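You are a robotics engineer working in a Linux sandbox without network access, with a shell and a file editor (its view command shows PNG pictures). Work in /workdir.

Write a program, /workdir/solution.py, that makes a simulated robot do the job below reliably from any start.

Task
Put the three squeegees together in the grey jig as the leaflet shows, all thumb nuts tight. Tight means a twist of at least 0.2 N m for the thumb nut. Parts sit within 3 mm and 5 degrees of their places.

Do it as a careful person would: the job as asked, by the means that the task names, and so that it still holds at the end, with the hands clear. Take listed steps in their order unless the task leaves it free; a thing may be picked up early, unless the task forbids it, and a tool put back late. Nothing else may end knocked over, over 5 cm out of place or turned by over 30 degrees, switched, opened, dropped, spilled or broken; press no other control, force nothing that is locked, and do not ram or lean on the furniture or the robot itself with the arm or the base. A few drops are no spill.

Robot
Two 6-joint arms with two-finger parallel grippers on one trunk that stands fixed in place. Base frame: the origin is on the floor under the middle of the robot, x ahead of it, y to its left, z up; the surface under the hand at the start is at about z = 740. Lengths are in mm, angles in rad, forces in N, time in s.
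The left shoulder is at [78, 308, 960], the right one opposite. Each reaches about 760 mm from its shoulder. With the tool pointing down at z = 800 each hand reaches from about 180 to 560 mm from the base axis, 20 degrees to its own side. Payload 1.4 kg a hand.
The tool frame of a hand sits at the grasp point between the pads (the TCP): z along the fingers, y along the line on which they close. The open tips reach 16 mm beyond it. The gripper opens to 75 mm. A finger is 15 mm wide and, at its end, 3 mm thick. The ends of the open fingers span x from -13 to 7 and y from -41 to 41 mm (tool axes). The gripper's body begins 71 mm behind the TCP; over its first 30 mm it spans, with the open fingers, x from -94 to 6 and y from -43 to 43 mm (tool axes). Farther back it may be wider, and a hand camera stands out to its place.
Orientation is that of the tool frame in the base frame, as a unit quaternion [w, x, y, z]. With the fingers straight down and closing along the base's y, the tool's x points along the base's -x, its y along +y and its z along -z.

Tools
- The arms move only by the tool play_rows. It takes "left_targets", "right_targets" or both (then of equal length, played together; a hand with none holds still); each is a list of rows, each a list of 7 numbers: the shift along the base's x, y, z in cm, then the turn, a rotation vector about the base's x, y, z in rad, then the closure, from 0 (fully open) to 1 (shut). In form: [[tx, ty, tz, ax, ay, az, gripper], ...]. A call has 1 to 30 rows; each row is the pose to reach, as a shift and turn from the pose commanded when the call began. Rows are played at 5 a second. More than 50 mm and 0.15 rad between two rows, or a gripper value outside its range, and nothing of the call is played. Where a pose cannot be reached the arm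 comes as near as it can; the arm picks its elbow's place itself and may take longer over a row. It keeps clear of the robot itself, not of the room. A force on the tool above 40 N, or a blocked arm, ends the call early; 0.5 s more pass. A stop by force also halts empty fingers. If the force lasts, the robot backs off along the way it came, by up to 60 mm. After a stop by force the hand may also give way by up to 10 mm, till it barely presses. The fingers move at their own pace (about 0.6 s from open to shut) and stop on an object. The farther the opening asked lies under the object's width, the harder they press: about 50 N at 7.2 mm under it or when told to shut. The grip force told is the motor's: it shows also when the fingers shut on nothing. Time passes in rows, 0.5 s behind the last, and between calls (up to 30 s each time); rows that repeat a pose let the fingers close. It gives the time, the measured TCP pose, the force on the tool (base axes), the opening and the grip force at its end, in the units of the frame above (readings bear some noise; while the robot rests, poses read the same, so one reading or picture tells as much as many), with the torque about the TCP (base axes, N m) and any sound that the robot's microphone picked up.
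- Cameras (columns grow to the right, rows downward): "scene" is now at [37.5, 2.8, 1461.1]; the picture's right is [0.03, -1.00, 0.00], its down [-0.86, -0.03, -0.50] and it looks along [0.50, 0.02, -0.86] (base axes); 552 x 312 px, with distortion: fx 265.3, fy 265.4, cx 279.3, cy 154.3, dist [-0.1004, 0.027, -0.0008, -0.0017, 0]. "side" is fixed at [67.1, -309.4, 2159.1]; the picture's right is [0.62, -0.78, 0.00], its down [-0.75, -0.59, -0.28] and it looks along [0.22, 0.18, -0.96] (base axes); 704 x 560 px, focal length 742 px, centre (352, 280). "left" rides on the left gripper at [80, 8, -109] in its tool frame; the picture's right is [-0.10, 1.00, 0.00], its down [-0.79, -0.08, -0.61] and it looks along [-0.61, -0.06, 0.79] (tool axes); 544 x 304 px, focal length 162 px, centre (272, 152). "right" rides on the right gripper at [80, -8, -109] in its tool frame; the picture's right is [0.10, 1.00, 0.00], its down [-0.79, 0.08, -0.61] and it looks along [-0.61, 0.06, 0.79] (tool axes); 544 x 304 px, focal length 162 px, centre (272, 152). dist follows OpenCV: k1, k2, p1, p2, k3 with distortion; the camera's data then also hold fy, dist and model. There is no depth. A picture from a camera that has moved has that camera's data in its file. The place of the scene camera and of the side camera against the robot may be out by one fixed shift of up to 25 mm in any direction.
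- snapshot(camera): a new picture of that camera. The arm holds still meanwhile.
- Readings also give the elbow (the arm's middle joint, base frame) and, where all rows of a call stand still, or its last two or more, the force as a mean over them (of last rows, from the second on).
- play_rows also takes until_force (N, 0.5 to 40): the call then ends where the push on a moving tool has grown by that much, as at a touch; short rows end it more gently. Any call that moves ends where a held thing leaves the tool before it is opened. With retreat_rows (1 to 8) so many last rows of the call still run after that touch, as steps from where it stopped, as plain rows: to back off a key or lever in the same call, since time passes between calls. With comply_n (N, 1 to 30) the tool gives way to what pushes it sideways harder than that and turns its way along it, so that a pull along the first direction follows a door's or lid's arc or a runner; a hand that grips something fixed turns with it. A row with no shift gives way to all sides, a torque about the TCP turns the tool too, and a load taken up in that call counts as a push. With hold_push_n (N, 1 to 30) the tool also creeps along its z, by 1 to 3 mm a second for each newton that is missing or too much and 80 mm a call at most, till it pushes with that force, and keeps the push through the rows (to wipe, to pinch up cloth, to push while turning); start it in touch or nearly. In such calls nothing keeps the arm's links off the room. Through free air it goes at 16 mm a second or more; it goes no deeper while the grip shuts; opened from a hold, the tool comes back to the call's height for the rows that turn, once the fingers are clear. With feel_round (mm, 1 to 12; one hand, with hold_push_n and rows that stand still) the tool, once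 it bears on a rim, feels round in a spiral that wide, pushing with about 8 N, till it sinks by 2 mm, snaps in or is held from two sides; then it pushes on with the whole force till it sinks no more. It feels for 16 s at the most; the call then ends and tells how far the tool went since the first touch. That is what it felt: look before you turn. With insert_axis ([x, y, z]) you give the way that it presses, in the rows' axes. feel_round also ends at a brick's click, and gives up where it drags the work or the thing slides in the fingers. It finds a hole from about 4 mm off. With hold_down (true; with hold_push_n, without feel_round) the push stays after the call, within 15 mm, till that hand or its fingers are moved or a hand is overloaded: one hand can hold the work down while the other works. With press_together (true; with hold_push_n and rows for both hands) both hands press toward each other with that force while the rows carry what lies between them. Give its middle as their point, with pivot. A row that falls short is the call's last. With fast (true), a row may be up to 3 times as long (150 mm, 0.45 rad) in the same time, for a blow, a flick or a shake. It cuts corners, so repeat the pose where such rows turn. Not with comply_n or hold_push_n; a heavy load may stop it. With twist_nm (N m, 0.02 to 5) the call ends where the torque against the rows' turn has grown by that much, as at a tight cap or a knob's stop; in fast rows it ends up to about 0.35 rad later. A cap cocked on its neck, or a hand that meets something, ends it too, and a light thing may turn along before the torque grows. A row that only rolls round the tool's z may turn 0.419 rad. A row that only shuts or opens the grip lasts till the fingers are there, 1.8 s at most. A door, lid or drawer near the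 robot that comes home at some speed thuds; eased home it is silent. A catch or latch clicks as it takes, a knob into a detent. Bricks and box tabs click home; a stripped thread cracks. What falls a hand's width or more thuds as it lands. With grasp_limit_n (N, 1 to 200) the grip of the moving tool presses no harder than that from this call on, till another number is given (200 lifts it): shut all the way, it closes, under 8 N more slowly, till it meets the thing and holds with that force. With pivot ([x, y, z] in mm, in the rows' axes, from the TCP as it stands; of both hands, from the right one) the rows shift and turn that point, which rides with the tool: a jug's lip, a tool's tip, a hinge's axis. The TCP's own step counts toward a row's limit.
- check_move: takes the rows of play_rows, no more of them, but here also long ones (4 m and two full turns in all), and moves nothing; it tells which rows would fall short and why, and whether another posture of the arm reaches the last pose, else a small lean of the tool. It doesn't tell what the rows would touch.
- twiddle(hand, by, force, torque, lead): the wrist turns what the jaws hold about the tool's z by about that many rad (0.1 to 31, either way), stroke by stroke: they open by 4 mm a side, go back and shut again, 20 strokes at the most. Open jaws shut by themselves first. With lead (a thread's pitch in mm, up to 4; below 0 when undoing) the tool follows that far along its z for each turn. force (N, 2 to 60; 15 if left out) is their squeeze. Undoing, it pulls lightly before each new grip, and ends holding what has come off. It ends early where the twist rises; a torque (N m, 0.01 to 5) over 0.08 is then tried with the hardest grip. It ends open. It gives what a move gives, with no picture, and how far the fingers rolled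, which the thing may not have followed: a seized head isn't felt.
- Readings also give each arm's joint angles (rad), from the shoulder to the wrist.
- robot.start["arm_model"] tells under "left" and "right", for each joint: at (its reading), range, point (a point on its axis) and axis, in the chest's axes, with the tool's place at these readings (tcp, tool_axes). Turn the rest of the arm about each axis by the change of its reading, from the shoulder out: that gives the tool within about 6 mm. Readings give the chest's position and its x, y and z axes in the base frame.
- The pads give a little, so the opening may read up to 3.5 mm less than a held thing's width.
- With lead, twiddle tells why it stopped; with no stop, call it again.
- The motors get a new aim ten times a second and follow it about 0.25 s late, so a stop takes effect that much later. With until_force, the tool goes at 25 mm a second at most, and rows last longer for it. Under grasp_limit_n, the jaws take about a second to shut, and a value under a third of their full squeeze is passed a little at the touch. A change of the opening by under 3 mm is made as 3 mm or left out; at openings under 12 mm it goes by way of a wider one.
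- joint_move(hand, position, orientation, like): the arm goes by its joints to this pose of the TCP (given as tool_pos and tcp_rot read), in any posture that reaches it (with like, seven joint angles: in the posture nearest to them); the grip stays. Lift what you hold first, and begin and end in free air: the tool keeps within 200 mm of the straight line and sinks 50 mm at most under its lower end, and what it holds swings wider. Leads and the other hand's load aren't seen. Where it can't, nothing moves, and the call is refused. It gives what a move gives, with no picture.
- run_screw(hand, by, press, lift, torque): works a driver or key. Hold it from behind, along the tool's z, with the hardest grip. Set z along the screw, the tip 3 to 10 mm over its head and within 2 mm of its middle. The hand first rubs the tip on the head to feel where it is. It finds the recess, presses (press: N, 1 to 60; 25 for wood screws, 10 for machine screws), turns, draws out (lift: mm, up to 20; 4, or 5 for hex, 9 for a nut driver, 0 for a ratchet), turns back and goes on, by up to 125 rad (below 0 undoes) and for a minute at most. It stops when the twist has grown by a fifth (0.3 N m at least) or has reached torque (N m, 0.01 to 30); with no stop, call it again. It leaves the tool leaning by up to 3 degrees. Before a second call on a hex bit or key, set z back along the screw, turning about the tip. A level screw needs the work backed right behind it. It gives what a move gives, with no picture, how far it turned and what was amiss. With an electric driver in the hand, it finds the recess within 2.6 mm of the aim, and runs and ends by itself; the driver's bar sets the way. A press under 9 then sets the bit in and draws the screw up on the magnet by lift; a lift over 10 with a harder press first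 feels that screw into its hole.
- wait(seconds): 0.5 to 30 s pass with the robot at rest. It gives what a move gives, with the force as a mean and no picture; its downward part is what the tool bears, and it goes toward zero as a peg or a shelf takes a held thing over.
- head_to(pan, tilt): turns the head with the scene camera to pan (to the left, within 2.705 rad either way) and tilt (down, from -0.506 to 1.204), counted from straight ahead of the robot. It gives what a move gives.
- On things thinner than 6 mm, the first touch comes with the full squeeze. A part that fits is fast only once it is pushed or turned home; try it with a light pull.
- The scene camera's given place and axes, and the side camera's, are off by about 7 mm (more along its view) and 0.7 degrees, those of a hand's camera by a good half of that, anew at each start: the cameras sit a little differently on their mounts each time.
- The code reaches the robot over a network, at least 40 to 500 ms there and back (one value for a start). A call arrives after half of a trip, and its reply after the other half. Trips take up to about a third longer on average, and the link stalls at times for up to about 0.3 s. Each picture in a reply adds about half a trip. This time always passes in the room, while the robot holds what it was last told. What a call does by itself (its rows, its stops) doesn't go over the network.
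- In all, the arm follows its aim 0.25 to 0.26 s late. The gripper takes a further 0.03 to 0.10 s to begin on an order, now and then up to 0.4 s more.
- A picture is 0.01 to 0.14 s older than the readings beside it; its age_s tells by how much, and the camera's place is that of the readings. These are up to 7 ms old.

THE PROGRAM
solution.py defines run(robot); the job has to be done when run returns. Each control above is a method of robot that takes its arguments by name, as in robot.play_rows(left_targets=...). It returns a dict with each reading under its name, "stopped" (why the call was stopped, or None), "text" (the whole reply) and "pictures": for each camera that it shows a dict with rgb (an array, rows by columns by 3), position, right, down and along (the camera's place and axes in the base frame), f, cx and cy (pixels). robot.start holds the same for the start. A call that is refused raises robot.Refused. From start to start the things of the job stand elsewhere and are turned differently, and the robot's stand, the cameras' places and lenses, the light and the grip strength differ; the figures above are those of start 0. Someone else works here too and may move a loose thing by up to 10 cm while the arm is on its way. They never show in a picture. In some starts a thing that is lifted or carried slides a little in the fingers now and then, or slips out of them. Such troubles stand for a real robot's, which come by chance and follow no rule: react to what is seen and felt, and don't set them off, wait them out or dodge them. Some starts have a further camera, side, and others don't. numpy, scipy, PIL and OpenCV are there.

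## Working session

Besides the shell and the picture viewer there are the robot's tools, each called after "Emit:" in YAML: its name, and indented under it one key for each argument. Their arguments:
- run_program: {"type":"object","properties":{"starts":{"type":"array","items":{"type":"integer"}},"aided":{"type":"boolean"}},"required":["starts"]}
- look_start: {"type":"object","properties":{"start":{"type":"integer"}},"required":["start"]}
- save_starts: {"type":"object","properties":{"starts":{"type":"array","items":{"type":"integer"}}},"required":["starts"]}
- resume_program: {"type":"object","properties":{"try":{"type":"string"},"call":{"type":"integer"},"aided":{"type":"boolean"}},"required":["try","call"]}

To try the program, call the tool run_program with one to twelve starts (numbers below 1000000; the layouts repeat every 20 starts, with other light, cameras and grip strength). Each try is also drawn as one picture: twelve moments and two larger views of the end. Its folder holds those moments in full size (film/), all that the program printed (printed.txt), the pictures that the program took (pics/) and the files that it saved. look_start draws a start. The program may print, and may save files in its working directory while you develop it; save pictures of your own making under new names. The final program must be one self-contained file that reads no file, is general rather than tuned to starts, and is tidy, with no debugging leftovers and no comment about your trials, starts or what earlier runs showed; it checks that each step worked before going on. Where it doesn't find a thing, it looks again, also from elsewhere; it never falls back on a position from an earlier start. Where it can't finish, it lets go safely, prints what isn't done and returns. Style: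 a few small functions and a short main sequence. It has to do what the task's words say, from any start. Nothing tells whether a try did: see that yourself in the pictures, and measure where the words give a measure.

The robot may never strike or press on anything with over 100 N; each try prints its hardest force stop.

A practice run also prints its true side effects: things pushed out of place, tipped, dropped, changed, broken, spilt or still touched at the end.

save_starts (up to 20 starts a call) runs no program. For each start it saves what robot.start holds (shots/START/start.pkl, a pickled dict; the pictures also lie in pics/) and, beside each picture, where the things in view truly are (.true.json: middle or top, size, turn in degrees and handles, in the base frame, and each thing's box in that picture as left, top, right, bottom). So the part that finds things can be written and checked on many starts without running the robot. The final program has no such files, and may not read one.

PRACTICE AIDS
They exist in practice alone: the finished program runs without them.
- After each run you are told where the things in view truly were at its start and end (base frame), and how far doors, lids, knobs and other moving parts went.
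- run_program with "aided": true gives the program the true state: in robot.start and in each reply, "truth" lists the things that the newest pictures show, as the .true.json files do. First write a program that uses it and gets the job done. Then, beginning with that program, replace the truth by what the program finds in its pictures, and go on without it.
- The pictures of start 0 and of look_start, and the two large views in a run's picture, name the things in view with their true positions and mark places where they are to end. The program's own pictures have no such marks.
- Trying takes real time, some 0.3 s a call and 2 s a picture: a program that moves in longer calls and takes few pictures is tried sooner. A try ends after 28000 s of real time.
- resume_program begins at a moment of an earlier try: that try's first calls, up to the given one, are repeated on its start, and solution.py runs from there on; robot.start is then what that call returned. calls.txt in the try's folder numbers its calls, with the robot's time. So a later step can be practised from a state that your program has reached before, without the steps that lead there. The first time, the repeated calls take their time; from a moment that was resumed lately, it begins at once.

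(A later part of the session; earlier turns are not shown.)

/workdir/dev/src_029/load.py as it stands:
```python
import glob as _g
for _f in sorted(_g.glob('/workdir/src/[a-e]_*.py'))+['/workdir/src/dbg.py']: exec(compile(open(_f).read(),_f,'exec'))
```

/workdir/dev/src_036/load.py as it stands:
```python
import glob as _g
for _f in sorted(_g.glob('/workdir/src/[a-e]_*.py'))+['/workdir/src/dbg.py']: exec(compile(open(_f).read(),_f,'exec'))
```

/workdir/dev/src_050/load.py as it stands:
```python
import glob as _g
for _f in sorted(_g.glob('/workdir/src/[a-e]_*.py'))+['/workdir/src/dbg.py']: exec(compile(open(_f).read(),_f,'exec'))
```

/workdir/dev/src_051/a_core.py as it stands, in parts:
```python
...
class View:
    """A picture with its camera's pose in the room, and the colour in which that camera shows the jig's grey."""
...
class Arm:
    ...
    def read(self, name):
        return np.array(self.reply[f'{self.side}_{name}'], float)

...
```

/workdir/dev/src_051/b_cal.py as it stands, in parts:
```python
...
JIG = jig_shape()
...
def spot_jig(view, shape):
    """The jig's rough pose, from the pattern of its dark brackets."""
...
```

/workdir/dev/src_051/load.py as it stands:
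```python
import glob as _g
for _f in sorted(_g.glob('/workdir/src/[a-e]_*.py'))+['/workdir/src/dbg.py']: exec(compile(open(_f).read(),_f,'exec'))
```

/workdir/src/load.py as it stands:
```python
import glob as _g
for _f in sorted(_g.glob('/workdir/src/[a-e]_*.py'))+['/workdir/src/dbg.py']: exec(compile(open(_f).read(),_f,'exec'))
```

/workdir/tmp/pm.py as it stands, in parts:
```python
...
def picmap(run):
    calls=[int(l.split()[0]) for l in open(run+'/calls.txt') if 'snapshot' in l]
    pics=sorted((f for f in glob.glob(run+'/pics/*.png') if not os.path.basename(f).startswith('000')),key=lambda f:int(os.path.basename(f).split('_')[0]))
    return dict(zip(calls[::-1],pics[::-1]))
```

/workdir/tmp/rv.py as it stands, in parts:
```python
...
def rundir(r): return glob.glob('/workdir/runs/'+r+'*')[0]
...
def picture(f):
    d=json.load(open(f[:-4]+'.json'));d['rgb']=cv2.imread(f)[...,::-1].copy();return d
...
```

Emit:
run_program:
  starts: [900,901,902,903,904,905,906,907,908,909,910,911]

```text
start 900: the program ran to its end; ended at 2412 s after 1298 calls; force stops 0; side effects: none; picture: runs/051_start900/film.png
truly, at the start (base frame, mm): squeegee jig middle [500.0, -50.0, 752.0], turned -90.0 degrees; long squeegee handle middle [624.0, 318.0, 766.0], turned -91.0 degrees; orange squeegee rubber middle [636.0, -367.0, 760.0], turned -89.0 degrees; long clamp bar middle [433.0, -370.0, 759.0], turned -89.0 degrees; medium squeegee handle middle [527.0, 240.0, 766.0], turned -88.0 degrees; green squeegee rubber middle [568.0, -368.0, 760.0], turned -89.0 degrees; medium clamp bar middle [383.0, -370.0, 759.0], turned -89.0 degrees; short squeegee handle middle [440.0, 237.0, 766.0], turned -88.0 degrees; blue squeegee rubber middle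 [500.0, -369.0, 760.0], turned -89.0 degrees; short clamp bar middle [333.0, -371.0, 759.0], turned -89.0 degrees; thumb nut middle [506.0, 383.0, 748.0], turned 176.0 degrees; thumb nut middle [445.0, 371.0, 752.0], turned 81.0 degrees; thumb nut middle [312.0, 343.0, 757.0], turned 95.0 degrees; thumb nut middle [540.0, 131.0, 757.0], turned -157.0 degrees; thumb nut middle [380.0, 276.0, 757.0], turned 171.0 degrees; thumb nut middle [320.0, 298.0, 757.0], turned -5.0 degrees
truly, at the end (base frame, mm): squeegee jig middle [476.0, -54.0, 752.0], turned -89.0 degrees; long squeegee handle middle [576.0, -53.0, 773.0], turned -90.0 degrees; orange squeegee rubber middle [552.0, -53.0, 768.0], turned -89.0 degrees; long clamp bar middle [561.0, -54.0, 774.0], turned 90.0 degrees; medium squeegee handle middle [481.0, -54.0, 773.0], turned -90.0 degrees; green squeegee rubber middle [457.0, -54.0, 768.0], turned -90.0 degrees; medium clamp bar middle [466.0, -54.0, 774.0], turned 91.0 degrees; short squeegee handle middle [386.0, -55.0, 773.0], turned -90.0 degrees; blue squeegee rubber middle [361.0, -55.0, 768.0], turned -90.0 degrees; short clamp bar middle [371.0, -56.0, 774.0], turned 90.0 degrees; thumb nut middle [561.0, -123.0, 785.0], turned -19.0 degrees; thumb nut middle [560.0, 17.0, 785.0], turned -5.0 degrees; thumb nut middle [371.0, -25.0, 785.0], turned 11.0 degrees; thumb nut middle [466.0, -104.0, 785.0], turned 135.0 degrees; thumb nut middle [466.0, -4.0, 785.0], turned 107.0 degrees; thumb nut middle [371.0, -85.0, 785.0], turned -93.0 degrees
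The three squeegees are together, with all nuts tight.

start 901: the program ran to its end; ended at 2276 s after 1143 calls; force stops 0; side effects: none; picture: runs/051_start901/film.png
truly, at the start (base frame, mm): squeegee jig middle [450.0, 50.0, 752.0], turned -90.0 degrees; long squeegee handle middle [576.0, 360.0, 766.0], turned -95.0 degrees; orange squeegee rubber middle [587.0, -223.0, 760.0], turned -87.0 degrees; long clamp bar middle [384.0, -235.0, 759.0], turned -87.0 degrees; medium squeegee handle middle [489.0, 367.0, 766.0], turned -95.0 degrees; green squeegee rubber middle [519.0, -227.0, 760.0], turned -87.0 degrees; medium clamp bar middle [334.0, -238.0, 759.0], turned -87.0 degrees; short squeegee handle middle [402.0, 375.0, 766.0], turned -95.0 degrees; blue squeegee rubber middle [451.0, -231.0, 760.0], turned -87.0 degrees; short clamp bar middle [284.0, -241.0, 759.0], turned -87.0 degrees; thumb nut middle [367.0, 484.0, 757.0], turned 55.0 degrees; thumb nut middle [332.0, 377.0, 757.0], turned -73.0 degrees; thumb nut middle [495.0, 478.0, 757.0], turned -47.0 degrees; thumb nut middle [293.0, 330.0, 757.0], turned 109.0 degrees; thumb nut middle [396.0, 257.0, 757.0], turned 120.0 degrees; thumb nut middle [347.0, 246.0, 752.0], turned 173.0 degrees
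truly, at the end (base frame, mm): squeegee jig middle [422.0, 51.0, 752.0], turned -91.0 degrees; long squeegee handle middle [522.0, 50.0, 773.0], turned -91.0 degrees; orange squeegee rubber middle [498.0, 50.0, 768.0], turned -91.0 degrees; long clamp bar middle [508.0, 51.0, 774.0], turned -91.0 degrees; medium squeegee handle middle [427.0, 51.0, 773.0], turned -91.0 degrees; green squeegee rubber middle [404.0, 51.0, 768.0], turned -91.0 degrees; medium clamp bar middle [413.0, 50.0, 774.0], turned -91.0 degrees; short squeegee handle middle [332.0, 52.0, 773.0], turned -91.0 degrees; blue squeegee rubber middle [308.0, 52.0, 768.0], turned -91.0 degrees; short clamp bar middle [318.0, 52.0, 774.0], turned -91.0 degrees; thumb nut middle [413.0, 101.0, 785.0], turned -34.0 degrees; thumb nut middle [411.0, 1.0, 785.0], turned -161.0 degrees; thumb nut middle [506.0, -19.0, 785.0], turned -111.0 degrees; thumb nut middle [316.0, 22.0, 785.0], turned 40.0 degrees; thumb nut middle [318.0, 82.0, 785.0], turned 52.0 degrees; thumb nut middle [508.0, 120.0, 785.0], turned -166.0 degrees
The three squeegees are together, with all nuts tight.

start 902: the program ran to its end; ended at 2057 s after 1080 calls; force stops 0; side effects: none; picture: runs/051_start902/film.png
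truly, at the start (base frame, mm): squeegee jig middle [400.0, 100.0, 752.0], turned -90.0 degrees; long squeegee handle middle [579.0, 451.0, 766.0], turned 95.0 degrees; orange squeegee rubber middle [533.0, -181.0, 760.0], turned -90.0 degrees; long clamp bar middle [330.0, -183.0, 759.0], turned -90.0 degrees; medium squeegee handle middle [463.0, 424.0, 766.0], turned -98.0 degrees; green squeegee rubber middle [465.0, -182.0, 760.0], turned -90.0 degrees; medium clamp bar middle [280.0, -183.0, 759.0], turned -90.0 degrees; short squeegee handle middle [372.0, 432.0, 766.0], turned 97.0 degrees; blue squeegee rubber middle [397.0, -182.0, 760.0], turned -90.0 degrees; short clamp bar middle [230.0, -184.0, 759.0], turned -90.0 degrees; thumb nut middle [473.0, 288.0, 757.0], turned -94.0 degrees; thumb nut middle [232.0, 328.0, 757.0], turned 39.0 degrees; thumb nut middle [375.0, 348.0, 757.0], turned 149.0 degrees; thumb nut middle [363.0, 516.0, 757.0], turned -178.0 degrees; thumb nut middle [203.0, 273.0, 753.0], turned -84.0 degrees; thumb nut middle [301.0, 288.0, 757.0], turned -85.0 degrees
truly, at the end (base frame, mm): squeegee jig middle [376.0, 95.0, 752.0], turned -91.0 degrees; long squeegee handle middle [476.0, 93.0, 773.0], turned -91.0 degrees; orange squeegee rubber middle [452.0, 93.0, 768.0], turned -91.0 degrees; long clamp bar middle [461.0, 93.0, 774.0], turned -91.0 degrees; medium squeegee handle middle [381.0, 95.0, 773.0], turned -92.0 degrees; green squeegee rubber middle [357.0, 95.0, 768.0], turned -92.0 degrees; medium clamp bar middle [366.0, 94.0, 774.0], turned -92.0 degrees; short squeegee handle middle [286.0, 97.0, 773.0], turned -92.0 degrees; blue squeegee rubber middle [263.0, 97.0, 768.0], turned -92.0 degrees; short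 clamp bar middle [272.0, 97.0, 774.0], turned -92.0 degrees; thumb nut middle [463.0, 163.0, 785.0], turned -123.0 degrees; thumb nut middle [270.0, 67.0, 785.0], turned -31.0 degrees; thumb nut middle [364.0, 45.0, 785.0], turned 102.0 degrees; thumb nut middle [272.0, 127.0, 785.0], turned 97.0 degrees; thumb nut middle [459.0, 23.0, 785.0], turned 161.0 degrees; thumb nut middle [367.0, 145.0, 785.0], turned -131.0 degrees
The three squeegees are together, with all nuts tight.

start 903: the program ran to its end; ended at 2411 s after 1199 calls; force stops 0; side effects: none; picture: runs/051_start903/film.png
truly, at the start (base frame, mm): squeegee jig middle [500.0, 100.0, 752.0], turned -90.0 degrees; long squeegee handle middle [662.0, 469.0, 766.0], turned -90.0 degrees; orange squeegee rubber middle [633.0, -184.0, 760.0], turned -91.0 degrees; long clamp bar middle [431.0, -179.0, 759.0], turned -91.0 degrees; medium squeegee handle middle [542.0, 388.0, 766.0], turned -91.0 degrees; green squeegee rubber middle [565.0, -183.0, 760.0], turned -91.0 degrees; medium clamp bar middle [381.0, -178.0, 759.0], turned -91.0 degrees; short squeegee handle middle [455.0, 389.0, 766.0], turned -91.0 degrees; blue squeegee rubber middle [497.0, -181.0, 760.0], turned -91.0 degrees; short clamp bar middle [331.0, -177.0, 759.0], turned -91.0 degrees; thumb nut middle [307.0, 465.0, 753.0], turned -91.0 degrees; thumb nut middle [421.0, 287.0, 757.0], turned -28.0 degrees; thumb nut middle [584.0, 520.0, 752.0], turned -178.0 degrees; thumb nut middle [505.0, 511.0, 757.0], turned -25.0 degrees; thumb nut middle [421.0, 511.0, 757.0], turned 80.0 degrees; thumb nut middle [336.0, 332.0, 757.0], turned -81.0 degrees
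truly, at the end (base frame, mm): squeegee jig middle [413.0, 122.0, 752.0], turned -91.0 degrees; long squeegee handle middle [512.0, 120.0, 773.0], turned -91.0 degrees; orange squeegee rubber middle [489.0, 119.0, 768.0], turned -91.0 degrees; long clamp bar middle [498.0, 119.0, 774.0], turned -91.0 degrees; medium squeegee handle middle [417.0, 121.0, 773.0], turned -92.0 degrees; green squeegee rubber middle [394.0, 122.0, 768.0], turned -92.0 degrees; medium clamp bar middle [403.0, 121.0, 774.0], turned -92.0 degrees; short squeegee handle middle [323.0, 124.0, 773.0], turned -92.0 degrees; blue squeegee rubber middle [299.0, 124.0, 768.0], turned -92.0 degrees; short clamp bar middle [308.0, 123.0, 774.0], turned -92.0 degrees; thumb nut middle [499.0, 190.0, 785.0], turned -171.0 degrees; thumb nut middle [307.0, 94.0, 785.0], turned -91.0 degrees; thumb nut middle [495.0, 50.0, 785.0], turned -86.0 degrees; thumb nut middle [401.0, 72.0, 785.0], turned -12.0 degrees; thumb nut middle [309.0, 154.0, 785.0], turned 17.0 degrees; thumb nut middle [404.0, 172.0, 785.0], turned -124.0 degrees
The three squeegees are together, with all nuts tight.

start 904: the program ran to its end; ended at 2408 s after 1190 calls; force stops 0; side effects: none; picture: runs/051_start904/film.png
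truly, at the start (base frame, mm): squeegee jig middle [500.0, 100.0, 752.0], turned -90.0 degrees; long squeegee handle middle [635.0, 395.0, 766.0], turned -90.0 degrees; orange squeegee rubber middle [634.0, -226.0, 760.0], turned -88.0 degrees; long clamp bar middle [431.0, -233.0, 759.0], turned -88.0 degrees; medium squeegee handle middle [548.0, 395.0, 766.0], turned -90.0 degrees; green squeegee rubber middle [566.0, -228.0, 760.0], turned -88.0 degrees; medium clamp bar middle [381.0, -235.0, 759.0], turned -88.0 degrees; short squeegee handle middle [425.0, 374.0, 766.0], turned 95.0 degrees; blue squeegee rubber middle [498.0, -231.0, 760.0], turned -88.0 degrees; short clamp bar middle [331.0, -237.0, 759.0], turned -88.0 degrees; thumb nut middle [429.0, 504.0, 757.0], turned -34.0 degrees; thumb nut middle [556.0, 283.0, 757.0], turned 118.0 degrees; thumb nut middle [479.0, 530.0, 750.0], turned 40.0 degrees; thumb nut middle [416.0, 255.0, 753.0], turned -173.0 degrees; thumb nut middle [329.0, 274.0, 757.0], turned 90.0 degrees; thumb nut middle [377.0, 534.0, 753.0], turned -3.0 degrees
truly, at the end (base frame, mm): squeegee jig middle [471.0, 104.0, 752.0], turned -90.0 degrees; long squeegee handle middle [571.0, 104.0, 773.0], turned -90.0 degrees; orange squeegee rubber middle [547.0, 104.0, 768.0], turned -90.0 degrees; long clamp bar middle [556.0, 104.0, 774.0], turned -90.0 degrees; medium squeegee handle middle [476.0, 104.0, 773.0], turned -90.0 degrees; green squeegee rubber middle [452.0, 103.0, 768.0], turned -90.0 degrees; medium clamp bar middle [461.0, 103.0, 774.0], turned -90.0 degrees; short squeegee handle middle [381.0, 104.0, 773.0], turned -91.0 degrees; blue squeegee rubber middle [358.0, 105.0, 768.0], turned -91.0 degrees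; short clamp bar middle [367.0, 104.0, 774.0], turned -91.0 degrees; thumb nut middle [366.0, 75.0, 785.0], turned -142.0 degrees; thumb nut middle [460.0, 54.0, 785.0], turned 73.0 degrees; thumb nut middle [461.0, 154.0, 785.0], turned -94.0 degrees; thumb nut middle [556.0, 34.0, 785.0], turned 70.0 degrees; thumb nut middle [366.0, 135.0, 785.0], turned 47.0 degrees; thumb nut middle [556.0, 174.0, 785.0], turned 28.0 degrees
The three squeegees are together, with all nuts tight.

start 905: the program ran to its end; ended at 2602 s after 1289 calls; force stops 0; side effects: none; picture: runs/051_start905/film.png
truly, at the start (base frame, mm): squeegee jig middle [456.0, 110.0, 752.0], turned 92.0 degrees; long squeegee handle middle [638.0, 404.0, 766.0], turned -89.0 degrees; orange squeegee rubber middle [630.0, -183.0, 760.0], turned -90.0 degrees; long clamp bar middle [427.0, -184.0, 759.0], turned -90.0 degrees; medium squeegee handle middle [551.0, 402.0, 766.0], turned -89.0 degrees; green squeegee rubber middle [562.0, -183.0, 760.0], turned -90.0 degrees; medium clamp bar middle [377.0, -184.0, 759.0], turned -90.0 degrees; short squeegee handle middle [414.0, 418.0, 766.0], turned 89.0 degrees; blue squeegee rubber middle [494.0, -184.0, 760.0], turned -90.0 degrees; short clamp bar middle [327.0, -184.0, 759.0], turned -90.0 degrees; thumb nut middle [486.0, 308.0, 757.0], turned 151.0 degrees; thumb nut middle [567.0, 520.0, 757.0], turned -57.0 degrees; thumb nut middle [349.0, 358.0, 757.0], turned 26.0 degrees; thumb nut middle [342.0, 512.0, 757.0], turned -114.0 degrees; thumb nut middle [328.0, 458.0, 757.0], turned 17.0 degrees; thumb nut middle [444.0, 539.0, 753.0], turned 179.0 degrees
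truly, at the end (base frame, mm): squeegee jig middle [428.0, 113.0, 752.0], turned 89.0 degrees; long squeegee handle middle [327.0, 115.0, 773.0], turned 89.0 degrees; orange squeegee rubber middle [352.0, 115.0, 768.0], turned 89.0 degrees; long clamp bar middle [343.0, 115.0, 774.0], turned -91.0 degrees; medium squeegee handle middle [422.0, 113.0, 773.0], turned 89.0 degrees; green squeegee rubber middle [445.0, 112.0, 768.0], turned 89.0 degrees; medium clamp bar middle [437.0, 112.0, 774.0], turned -91.0 degrees; short squeegee handle middle [517.0, 112.0, 773.0], turned 89.0 degrees; blue squeegee rubber middle [541.0, 111.0, 768.0], turned 90.0 degrees; short clamp bar middle [533.0, 111.0, 774.0], turned -91.0 degrees; thumb nut middle [341.0, 45.0, 785.0], turned 90.0 degrees; thumb nut middle [438.0, 163.0, 785.0], turned -121.0 degrees; thumb nut middle [531.0, 81.0, 785.0], turned 3.0 degrees; thumb nut middle [436.0, 63.0, 785.0], turned 163.0 degrees; thumb nut middle [533.0, 141.0, 785.0], turned -51.0 degrees; thumb nut middle [343.0, 185.0, 785.0], turned 91.0 degrees
The three squeegees are together, with all nuts tight.

start 906: the program ran to its end; ended at 2534 s after 1248 calls; force stops 0; side effects: none; picture: runs/051_start906/film.png
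truly, at the start (base frame, mm): squeegee jig middle [450.0, 0.0, 752.0], turned -90.0 degrees; long squeegee handle middle [580.0, 327.0, 766.0], turned -85.0 degrees; orange squeegee rubber middle [586.0, -311.0, 760.0], turned -96.0 degrees; long clamp bar middle [384.0, -291.0, 759.0], turned -96.0 degrees; medium squeegee handle middle [493.0, 320.0, 766.0], turned -85.0 degrees; green squeegee rubber middle [518.0, -305.0, 760.0], turned -96.0 degrees; medium clamp bar middle [334.0, -287.0, 759.0], turned -96.0 degrees; short squeegee handle middle [407.0, 312.0, 766.0], turned -85.0 degrees; blue squeegee rubber middle [451.0, -298.0, 760.0], turned -96.0 degrees; short clamp bar middle [284.0, -282.0, 759.0], turned -96.0 degrees; thumb nut middle [348.0, 256.0, 757.0], turned 67.0 degrees; thumb nut middle [434.0, 432.0, 757.0], turned -122.0 degrees; thumb nut middle [272.0, 301.0, 757.0], turned -32.0 degrees; thumb nut middle [353.0, 429.0, 757.0], turned -59.0 degrees; thumb nut middle [387.0, 388.0, 757.0], turned 3.0 degrees; thumb nut middle [516.0, 182.0, 753.0], turned 4.0 degrees
truly, at the end (base frame, mm): squeegee jig middle [421.0, 6.0, 752.0], turned -85.0 degrees; long squeegee handle middle [520.0, 15.0, 773.0], turned -85.0 degrees; orange squeegee rubber middle [497.0, 12.0, 768.0], turned -85.0 degrees; long clamp bar middle [506.0, 13.0, 774.0], turned -85.0 degrees; medium squeegee handle middle [425.0, 6.0, 773.0], turned -85.0 degrees; green squeegee rubber middle [402.0, 4.0, 768.0], turned -85.0 degrees; medium clamp bar middle [411.0, 4.0, 774.0], turned -85.0 degrees; short squeegee handle middle [331.0, -2.0, 773.0], turned -86.0 degrees; blue squeegee rubber middle [307.0, -4.0, 768.0], turned -86.0 degrees; short clamp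 bar middle [316.0, -4.0, 774.0], turned -86.0 degrees; thumb nut middle [406.0, 55.0, 785.0], turned 3.0 degrees; thumb nut middle [499.0, 83.0, 785.0], turned 139.0 degrees; thumb nut middle [314.0, 27.0, 785.0], turned -93.0 degrees; thumb nut middle [318.0, -33.0, 785.0], turned -135.0 degrees; thumb nut middle [415.0, -45.0, 785.0], turned -118.0 degrees; thumb nut middle [511.0, -57.0, 785.0], turned 70.0 degrees
The three squeegees are together, with all nuts tight.

start 907: the program ran to its end; ended at 2380 s after 1270 calls; force stops 0; side effects: none; picture: runs/051_start907/film.png
truly, at the start (base frame, mm): squeegee jig middle [500.0, 0.0, 752.0], turned -90.0 degrees; long squeegee handle middle [631.0, 351.0, 766.0], turned 88.0 degrees; orange squeegee rubber middle [638.0, -290.0, 760.0], turned -86.0 degrees; long clamp bar middle [435.0, -304.0, 759.0], turned -86.0 degrees; medium squeegee handle middle [603.0, 191.0, 766.0], turned -170.0 degrees; green squeegee rubber middle [570.0, -294.0, 760.0], turned -86.0 degrees; medium clamp bar middle [386.0, -308.0, 759.0], turned -86.0 degrees; short squeegee handle middle [461.0, 295.0, 766.0], turned -90.0 degrees; blue squeegee rubber middle [502.0, -299.0, 760.0], turned -86.0 degrees; short clamp bar middle [336.0, -311.0, 759.0], turned -86.0 degrees; thumb nut middle [561.0, 354.0, 757.0], turned 31.0 degrees; thumb nut middle [465.0, 406.0, 757.0], turned -1.0 degrees; thumb nut middle [332.0, 432.0, 749.0], turned 65.0 degrees; thumb nut middle [487.0, 183.0, 757.0], turned 25.0 degrees; thumb nut middle [437.0, 200.0, 757.0], turned 15.0 degrees; thumb nut middle [373.0, 261.0, 757.0], turned 58.0 degrees
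truly, at the end (base frame, mm): squeegee jig middle [471.0, -6.0, 752.0], turned -92.0 degrees; long squeegee handle middle [571.0, -9.0, 773.0], turned -93.0 degrees; orange squeegee rubber middle [548.0, -8.0, 768.0], turned -93.0 degrees; long clamp bar middle [557.0, -9.0, 774.0], turned 87.0 degrees; medium squeegee handle middle [476.0, -6.0, 773.0], turned -93.0 degrees; green squeegee rubber middle [453.0, -6.0, 768.0], turned -93.0 degrees; medium clamp bar middle [462.0, -5.0, 774.0], turned 87.0 degrees; short squeegee handle middle [381.0, -2.0, 773.0], turned -92.0 degrees; blue squeegee rubber middle [357.0, -1.0, 768.0], turned -93.0 degrees; short clamp bar middle [366.0, -2.0, 774.0], turned 88.0 degrees; thumb nut middle [553.0, -79.0, 785.0], turned -59.0 degrees; thumb nut middle [365.0, -32.0, 785.0], turned -89.0 degrees; thumb nut middle [367.0, 28.0, 785.0], turned -63.0 degrees; thumb nut middle [559.0, 61.0, 785.0], turned 34.0 degrees; thumb nut middle [459.0, -56.0, 785.0], turned 4.0 degrees; thumb nut middle [463.0, 44.0, 785.0], turned 17.0 degrees
The three squeegees are together, with all nuts tight.

start 908: the program ran to its end; ended at 2373 s after 1256 calls; force stops 0; side effects: none; picture: runs/051_start908/film.png
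truly, at the start (base frame, mm): squeegee jig middle [450.0, -50.0, 752.0], turned -90.0 degrees; long squeegee handle middle [584.0, 249.0, 766.0], turned -90.0 degrees; orange squeegee rubber middle [598.0, -363.0, 760.0], turned -91.0 degrees; long clamp bar middle [395.0, -361.0, 759.0], turned -91.0 degrees; medium squeegee handle middle [494.0, 355.0, 766.0], turned 99.0 degrees; green squeegee rubber middle [530.0, -363.0, 760.0], turned -91.0 degrees; medium clamp bar middle [345.0, -361.0, 759.0], turned -91.0 degrees; short squeegee handle middle [410.0, 248.0, 766.0], turned -90.0 degrees; blue squeegee rubber middle [462.0, -362.0, 760.0], turned -91.0 degrees; short clamp bar middle [295.0, -361.0, 759.0], turned -91.0 degrees; thumb nut middle [290.0, 113.0, 750.0], turned -122.0 degrees; thumb nut middle [314.0, 380.0, 752.0], turned -32.0 degrees; thumb nut middle [292.0, 323.0, 757.0], turned -83.0 degrees; thumb nut middle [499.0, 140.0, 757.0], turned -19.0 degrees; thumb nut middle [301.0, 261.0, 757.0], turned 105.0 degrees; thumb nut middle [339.0, 184.0, 757.0], turned -57.0 degrees
truly, at the end (base frame, mm): squeegee jig middle [422.0, -51.0, 752.0], turned -90.0 degrees; long squeegee handle middle [522.0, -51.0, 773.0], turned -90.0 degrees; orange squeegee rubber middle [499.0, -51.0, 768.0], turned -90.0 degrees; long clamp bar middle [508.0, -50.0, 774.0], turned 90.0 degrees; medium squeegee handle middle [427.0, -50.0, 773.0], turned -91.0 degrees; green squeegee rubber middle [403.0, -51.0, 768.0], turned -91.0 degrees; medium clamp bar middle [412.0, -51.0, 774.0], turned 89.0 degrees; short squeegee handle middle [332.0, -51.0, 773.0], turned -90.0 degrees; blue squeegee rubber middle [308.0, -50.0, 768.0], turned -90.0 degrees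; short clamp bar middle [318.0, -51.0, 774.0], turned 90.0 degrees; thumb nut middle [507.0, -121.0, 785.0], turned -103.0 degrees; thumb nut middle [508.0, 19.0, 785.0], turned 180.0 degrees; thumb nut middle [413.0, 0.0, 785.0], turned -148.0 degrees; thumb nut middle [412.0, -100.0, 785.0], turned -69.0 degrees; thumb nut middle [317.0, -81.0, 785.0], turned 19.0 degrees; thumb nut middle [317.0, -21.0, 785.0], turned -97.0 degrees
The three squeegees are together, with all nuts tight.

start 909: the program ran to its end; ended at 2510 s after 1179 calls; force stops 0; side effects: none; picture: runs/051_start909/film.png
truly, at the start (base frame, mm): squeegee jig middle [400.0, 0.0, 752.0], turned -90.0 degrees; long squeegee handle middle [548.0, 328.0, 766.0], turned -87.0 degrees; orange squeegee rubber middle [544.0, -301.0, 760.0], turned -90.0 degrees; long clamp bar middle [341.0, -301.0, 759.0], turned -90.0 degrees; medium squeegee handle middle [448.0, 299.0, 766.0], turned -87.0 degrees; green squeegee rubber middle [476.0, -301.0, 760.0], turned -90.0 degrees; medium clamp bar middle [291.0, -301.0, 759.0], turned -90.0 degrees; short squeegee handle middle [361.0, 294.0, 766.0], turned -87.0 degrees; blue squeegee rubber middle [408.0, -301.0, 760.0], turned -90.0 degrees; short clamp bar middle [241.0, -301.0, 759.0], turned -90.0 degrees; thumb nut middle [308.0, 209.0, 757.0], turned -73.0 degrees; thumb nut middle [209.0, 402.0, 751.0], turned -26.0 degrees; thumb nut middle [407.0, 432.0, 750.0], turned 36.0 degrees; thumb nut middle [389.0, 209.0, 757.0], turned -154.0 degrees; thumb nut middle [209.0, 330.0, 753.0], turned -86.0 degrees; thumb nut middle [221.0, 216.0, 752.0], turned -24.0 degrees
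truly, at the end (base frame, mm): squeegee jig middle [378.0, -4.0, 752.0], turned -91.0 degrees; long squeegee handle middle [478.0, -6.0, 773.0], turned -92.0 degrees; orange squeegee rubber middle [454.0, -6.0, 768.0], turned -91.0 degrees; long clamp bar middle [464.0, -5.0, 774.0], turned 89.0 degrees; medium squeegee handle middle [383.0, -4.0, 773.0], turned -92.0 degrees; green squeegee rubber middle [360.0, -5.0, 768.0], turned -92.0 degrees; medium clamp bar middle [369.0, -5.0, 774.0], turned 88.0 degrees; short squeegee handle middle [288.0, -2.0, 773.0], turned -92.0 degrees; blue squeegee rubber middle [265.0, -1.0, 768.0], turned -92.0 degrees; short clamp bar middle [273.0, -1.0, 774.0], turned 89.0 degrees; thumb nut middle [274.0, 28.0, 785.0], turned -118.0 degrees; thumb nut middle [272.0, -31.0, 785.0], turned -45.0 degrees; thumb nut middle [370.0, 46.0, 785.0], turned -74.0 degrees; thumb nut middle [367.0, -54.0, 785.0], turned 118.0 degrees; thumb nut middle [465.0, 64.0, 785.0], turned 35.0 degrees; thumb nut middle [462.0, -75.0, 785.0], turned -36.0 degrees
The three squeegees are together, with all nuts tight.

start 910: the program ran to its end; ended at 2250 s after 1238 calls; force stops 0; side effects: none; picture: runs/051_start910/film.png
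truly, at the start (base frame, mm): squeegee jig middle [500.0, 50.0, 752.0], turned -90.0 degrees; long squeegee handle middle [634.0, 415.0, 766.0], turned -87.0 degrees; orange squeegee rubber middle [655.0, -234.0, 760.0], turned -90.0 degrees; long clamp bar middle [452.0, -232.0, 759.0], turned -90.0 degrees; medium squeegee handle middle [547.0, 410.0, 766.0], turned -87.0 degrees; green squeegee rubber middle [587.0, -233.0, 760.0], turned -90.0 degrees; medium clamp bar middle [402.0, -232.0, 759.0], turned -90.0 degrees; short squeegee handle middle [460.0, 405.0, 766.0], turned -87.0 degrees; blue squeegee rubber middle [519.0, -233.0, 760.0], turned -90.0 degrees; short clamp bar middle [352.0, -232.0, 759.0], turned -90.0 degrees; thumb nut middle [484.0, 225.0, 748.0], turned -67.0 degrees; thumb nut middle [458.0, 294.0, 757.0], turned -64.0 degrees; thumb nut middle [386.0, 340.0, 757.0], turned 44.0 degrees; thumb nut middle [322.0, 289.0, 752.0], turned 133.0 degrees; thumb nut middle [585.0, 305.0, 757.0], turned -86.0 degrees; thumb nut middle [331.0, 452.0, 757.0], turned -123.0 degrees
truly, at the end (base frame, mm): squeegee jig middle [471.0, 56.0, 752.0], turned -89.0 degrees; long squeegee handle middle [570.0, 59.0, 773.0], turned -89.0 degrees; orange squeegee rubber middle [547.0, 57.0, 768.0], turned -89.0 degrees; long clamp bar middle [556.0, 58.0, 774.0], turned -89.0 degrees; medium squeegee handle middle [475.0, 56.0, 773.0], turned -89.0 degrees; green squeegee rubber middle [452.0, 56.0, 768.0], turned -89.0 degrees; medium clamp bar middle [461.0, 56.0, 774.0], turned -89.0 degrees; short squeegee handle middle [381.0, 54.0, 773.0], turned -89.0 degrees; blue squeegee rubber middle [357.0, 52.0, 768.0], turned -89.0 degrees; short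 clamp bar middle [366.0, 53.0, 774.0], turned -89.0 degrees; thumb nut middle [365.0, 83.0, 785.0], turned -114.0 degrees; thumb nut middle [553.0, 128.0, 785.0], turned -110.0 degrees; thumb nut middle [459.0, 106.0, 785.0], turned 1.0 degrees; thumb nut middle [461.0, 6.0, 785.0], turned 114.0 degrees; thumb nut middle [557.0, -12.0, 785.0], turned -129.0 degrees; thumb nut middle [366.0, 23.0, 785.0], turned 153.0 degrees
The three squeegees are together, with all nuts tight.

start 911: the program ran to its end; ended at 2562 s after 1266 calls; force stops 0; side effects: none; picture: runs/051_start911/film.png
truly, at the start (base frame, mm): squeegee jig middle [500.0, 100.0, 752.0], turned -90.0 degrees; long squeegee handle middle [671.0, 477.0, 766.0], turned 100.0 degrees; orange squeegee rubber middle [639.0, -196.0, 760.0], turned -90.0 degrees; long clamp bar middle [436.0, -195.0, 759.0], turned -90.0 degrees; medium squeegee handle middle [539.0, 405.0, 766.0], turned -92.0 degrees; green squeegee rubber middle [571.0, -196.0, 760.0], turned -90.0 degrees; medium clamp bar middle [386.0, -194.0, 759.0], turned -90.0 degrees; short squeegee handle middle [367.0, 392.0, 766.0], turned -106.0 degrees; blue squeegee rubber middle [503.0, -195.0, 760.0], turned -90.0 degrees; short clamp bar middle [336.0, -194.0, 759.0], turned -90.0 degrees; thumb nut middle [448.0, 260.0, 748.0], turned 17.0 degrees; thumb nut middle [371.0, 520.0, 757.0], turned 94.0 degrees; thumb nut middle [512.0, 267.0, 753.0], turned 177.0 degrees; thumb nut middle [438.0, 518.0, 757.0], turned -96.0 degrees; thumb nut middle [331.0, 289.0, 757.0], turned 62.0 degrees; thumb nut middle [607.0, 319.0, 757.0], turned -91.0 degrees
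truly, at the end (base frame, mm): squeegee jig middle [478.0, 106.0, 752.0], turned -89.0 degrees; long squeegee handle middle [577.0, 107.0, 773.0], turned -89.0 degrees; orange squeegee rubber middle [553.0, 106.0, 768.0], turned -89.0 degrees; long clamp bar middle [563.0, 106.0, 774.0], turned -89.0 degrees; medium squeegee handle middle [482.0, 105.0, 773.0], turned -89.0 degrees; green squeegee rubber middle [458.0, 104.0, 768.0], turned -89.0 degrees; medium clamp bar middle [467.0, 104.0, 774.0], turned 91.0 degrees; short squeegee handle middle [388.0, 104.0, 773.0], turned -90.0 degrees; blue squeegee rubber middle [364.0, 104.0, 768.0], turned -90.0 degrees; short clamp bar middle [373.0, 104.0, 774.0], turned -90.0 degrees; thumb nut middle [372.0, 134.0, 785.0], turned -23.0 degrees; thumb nut middle [466.0, 155.0, 785.0], turned 9.0 degrees; thumb nut middle [561.0, 176.0, 785.0], turned 20.0 degrees; thumb nut middle [468.0, 55.0, 785.0], turned 179.0 degrees; thumb nut middle [373.0, 74.0, 785.0], turned -2.0 degrees; thumb nut middle [563.0, 37.0, 785.0], turned -139.0 degrees
The three squeegees are together, with all nuts tight.
```

```bash
cd /workdir/tmp && cat > t_j.py <<'E'
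exec(open('/workdir/tmp/rv.py').read())
run=rundir(sys.argv[1]);PM=picmap(run);last=None
T={int(l.split()[0]):l for l in open(run+'/calls.txt') if l[0].isdigit() or l.strip()[0].isdigit()}
for c,f in sorted(PM.items()):
    if 'scene' in f:
        j=spot_jig(View(picture(f)),JIG)
        if last is None or norm(j.pose-last)>6: print(c,fmt(j.pose),round(j.share,2),os.path.basename(f),T[c].strip()[:60])
        last=j.pose
E
python3 t_j.py 051_start903; head -5 ../runs/051_start903/calls.txt | cut -c1-200; cat ../runs/051_start903/printed.txt; ls ../runs/051_start903
```

```text
3 (487.9 110.3 740.0 y-89.4 t0.1 0.0) 0.99 003_scene.png 3 4.0 s snapshot
26 (425.6 130.7 740.0 y-89.2 t0.1 0.0) 0.98 032_scene.png 26 40.7 s snapshot
124 (371.6 125.1 740.0 y-91.2 t0.1 0.0) 0.99 147_scene.png 124 173.8 s snapshot
1199 (398.1 131.0 740.0 y-90.7 t-0.0 -0.0) 0.56 1260_scene.png 1199 2410.8 s snapshot
1 2.3 s play_rows
2 3.7 s head_to
3 4.0 s snapshot
4 7.4 s play_rows
5 7.7 s snapshot
The three squeegees are together, with all nuts tight.
calls.txt
film
film.png
pics
printed.txt
solution.py
```

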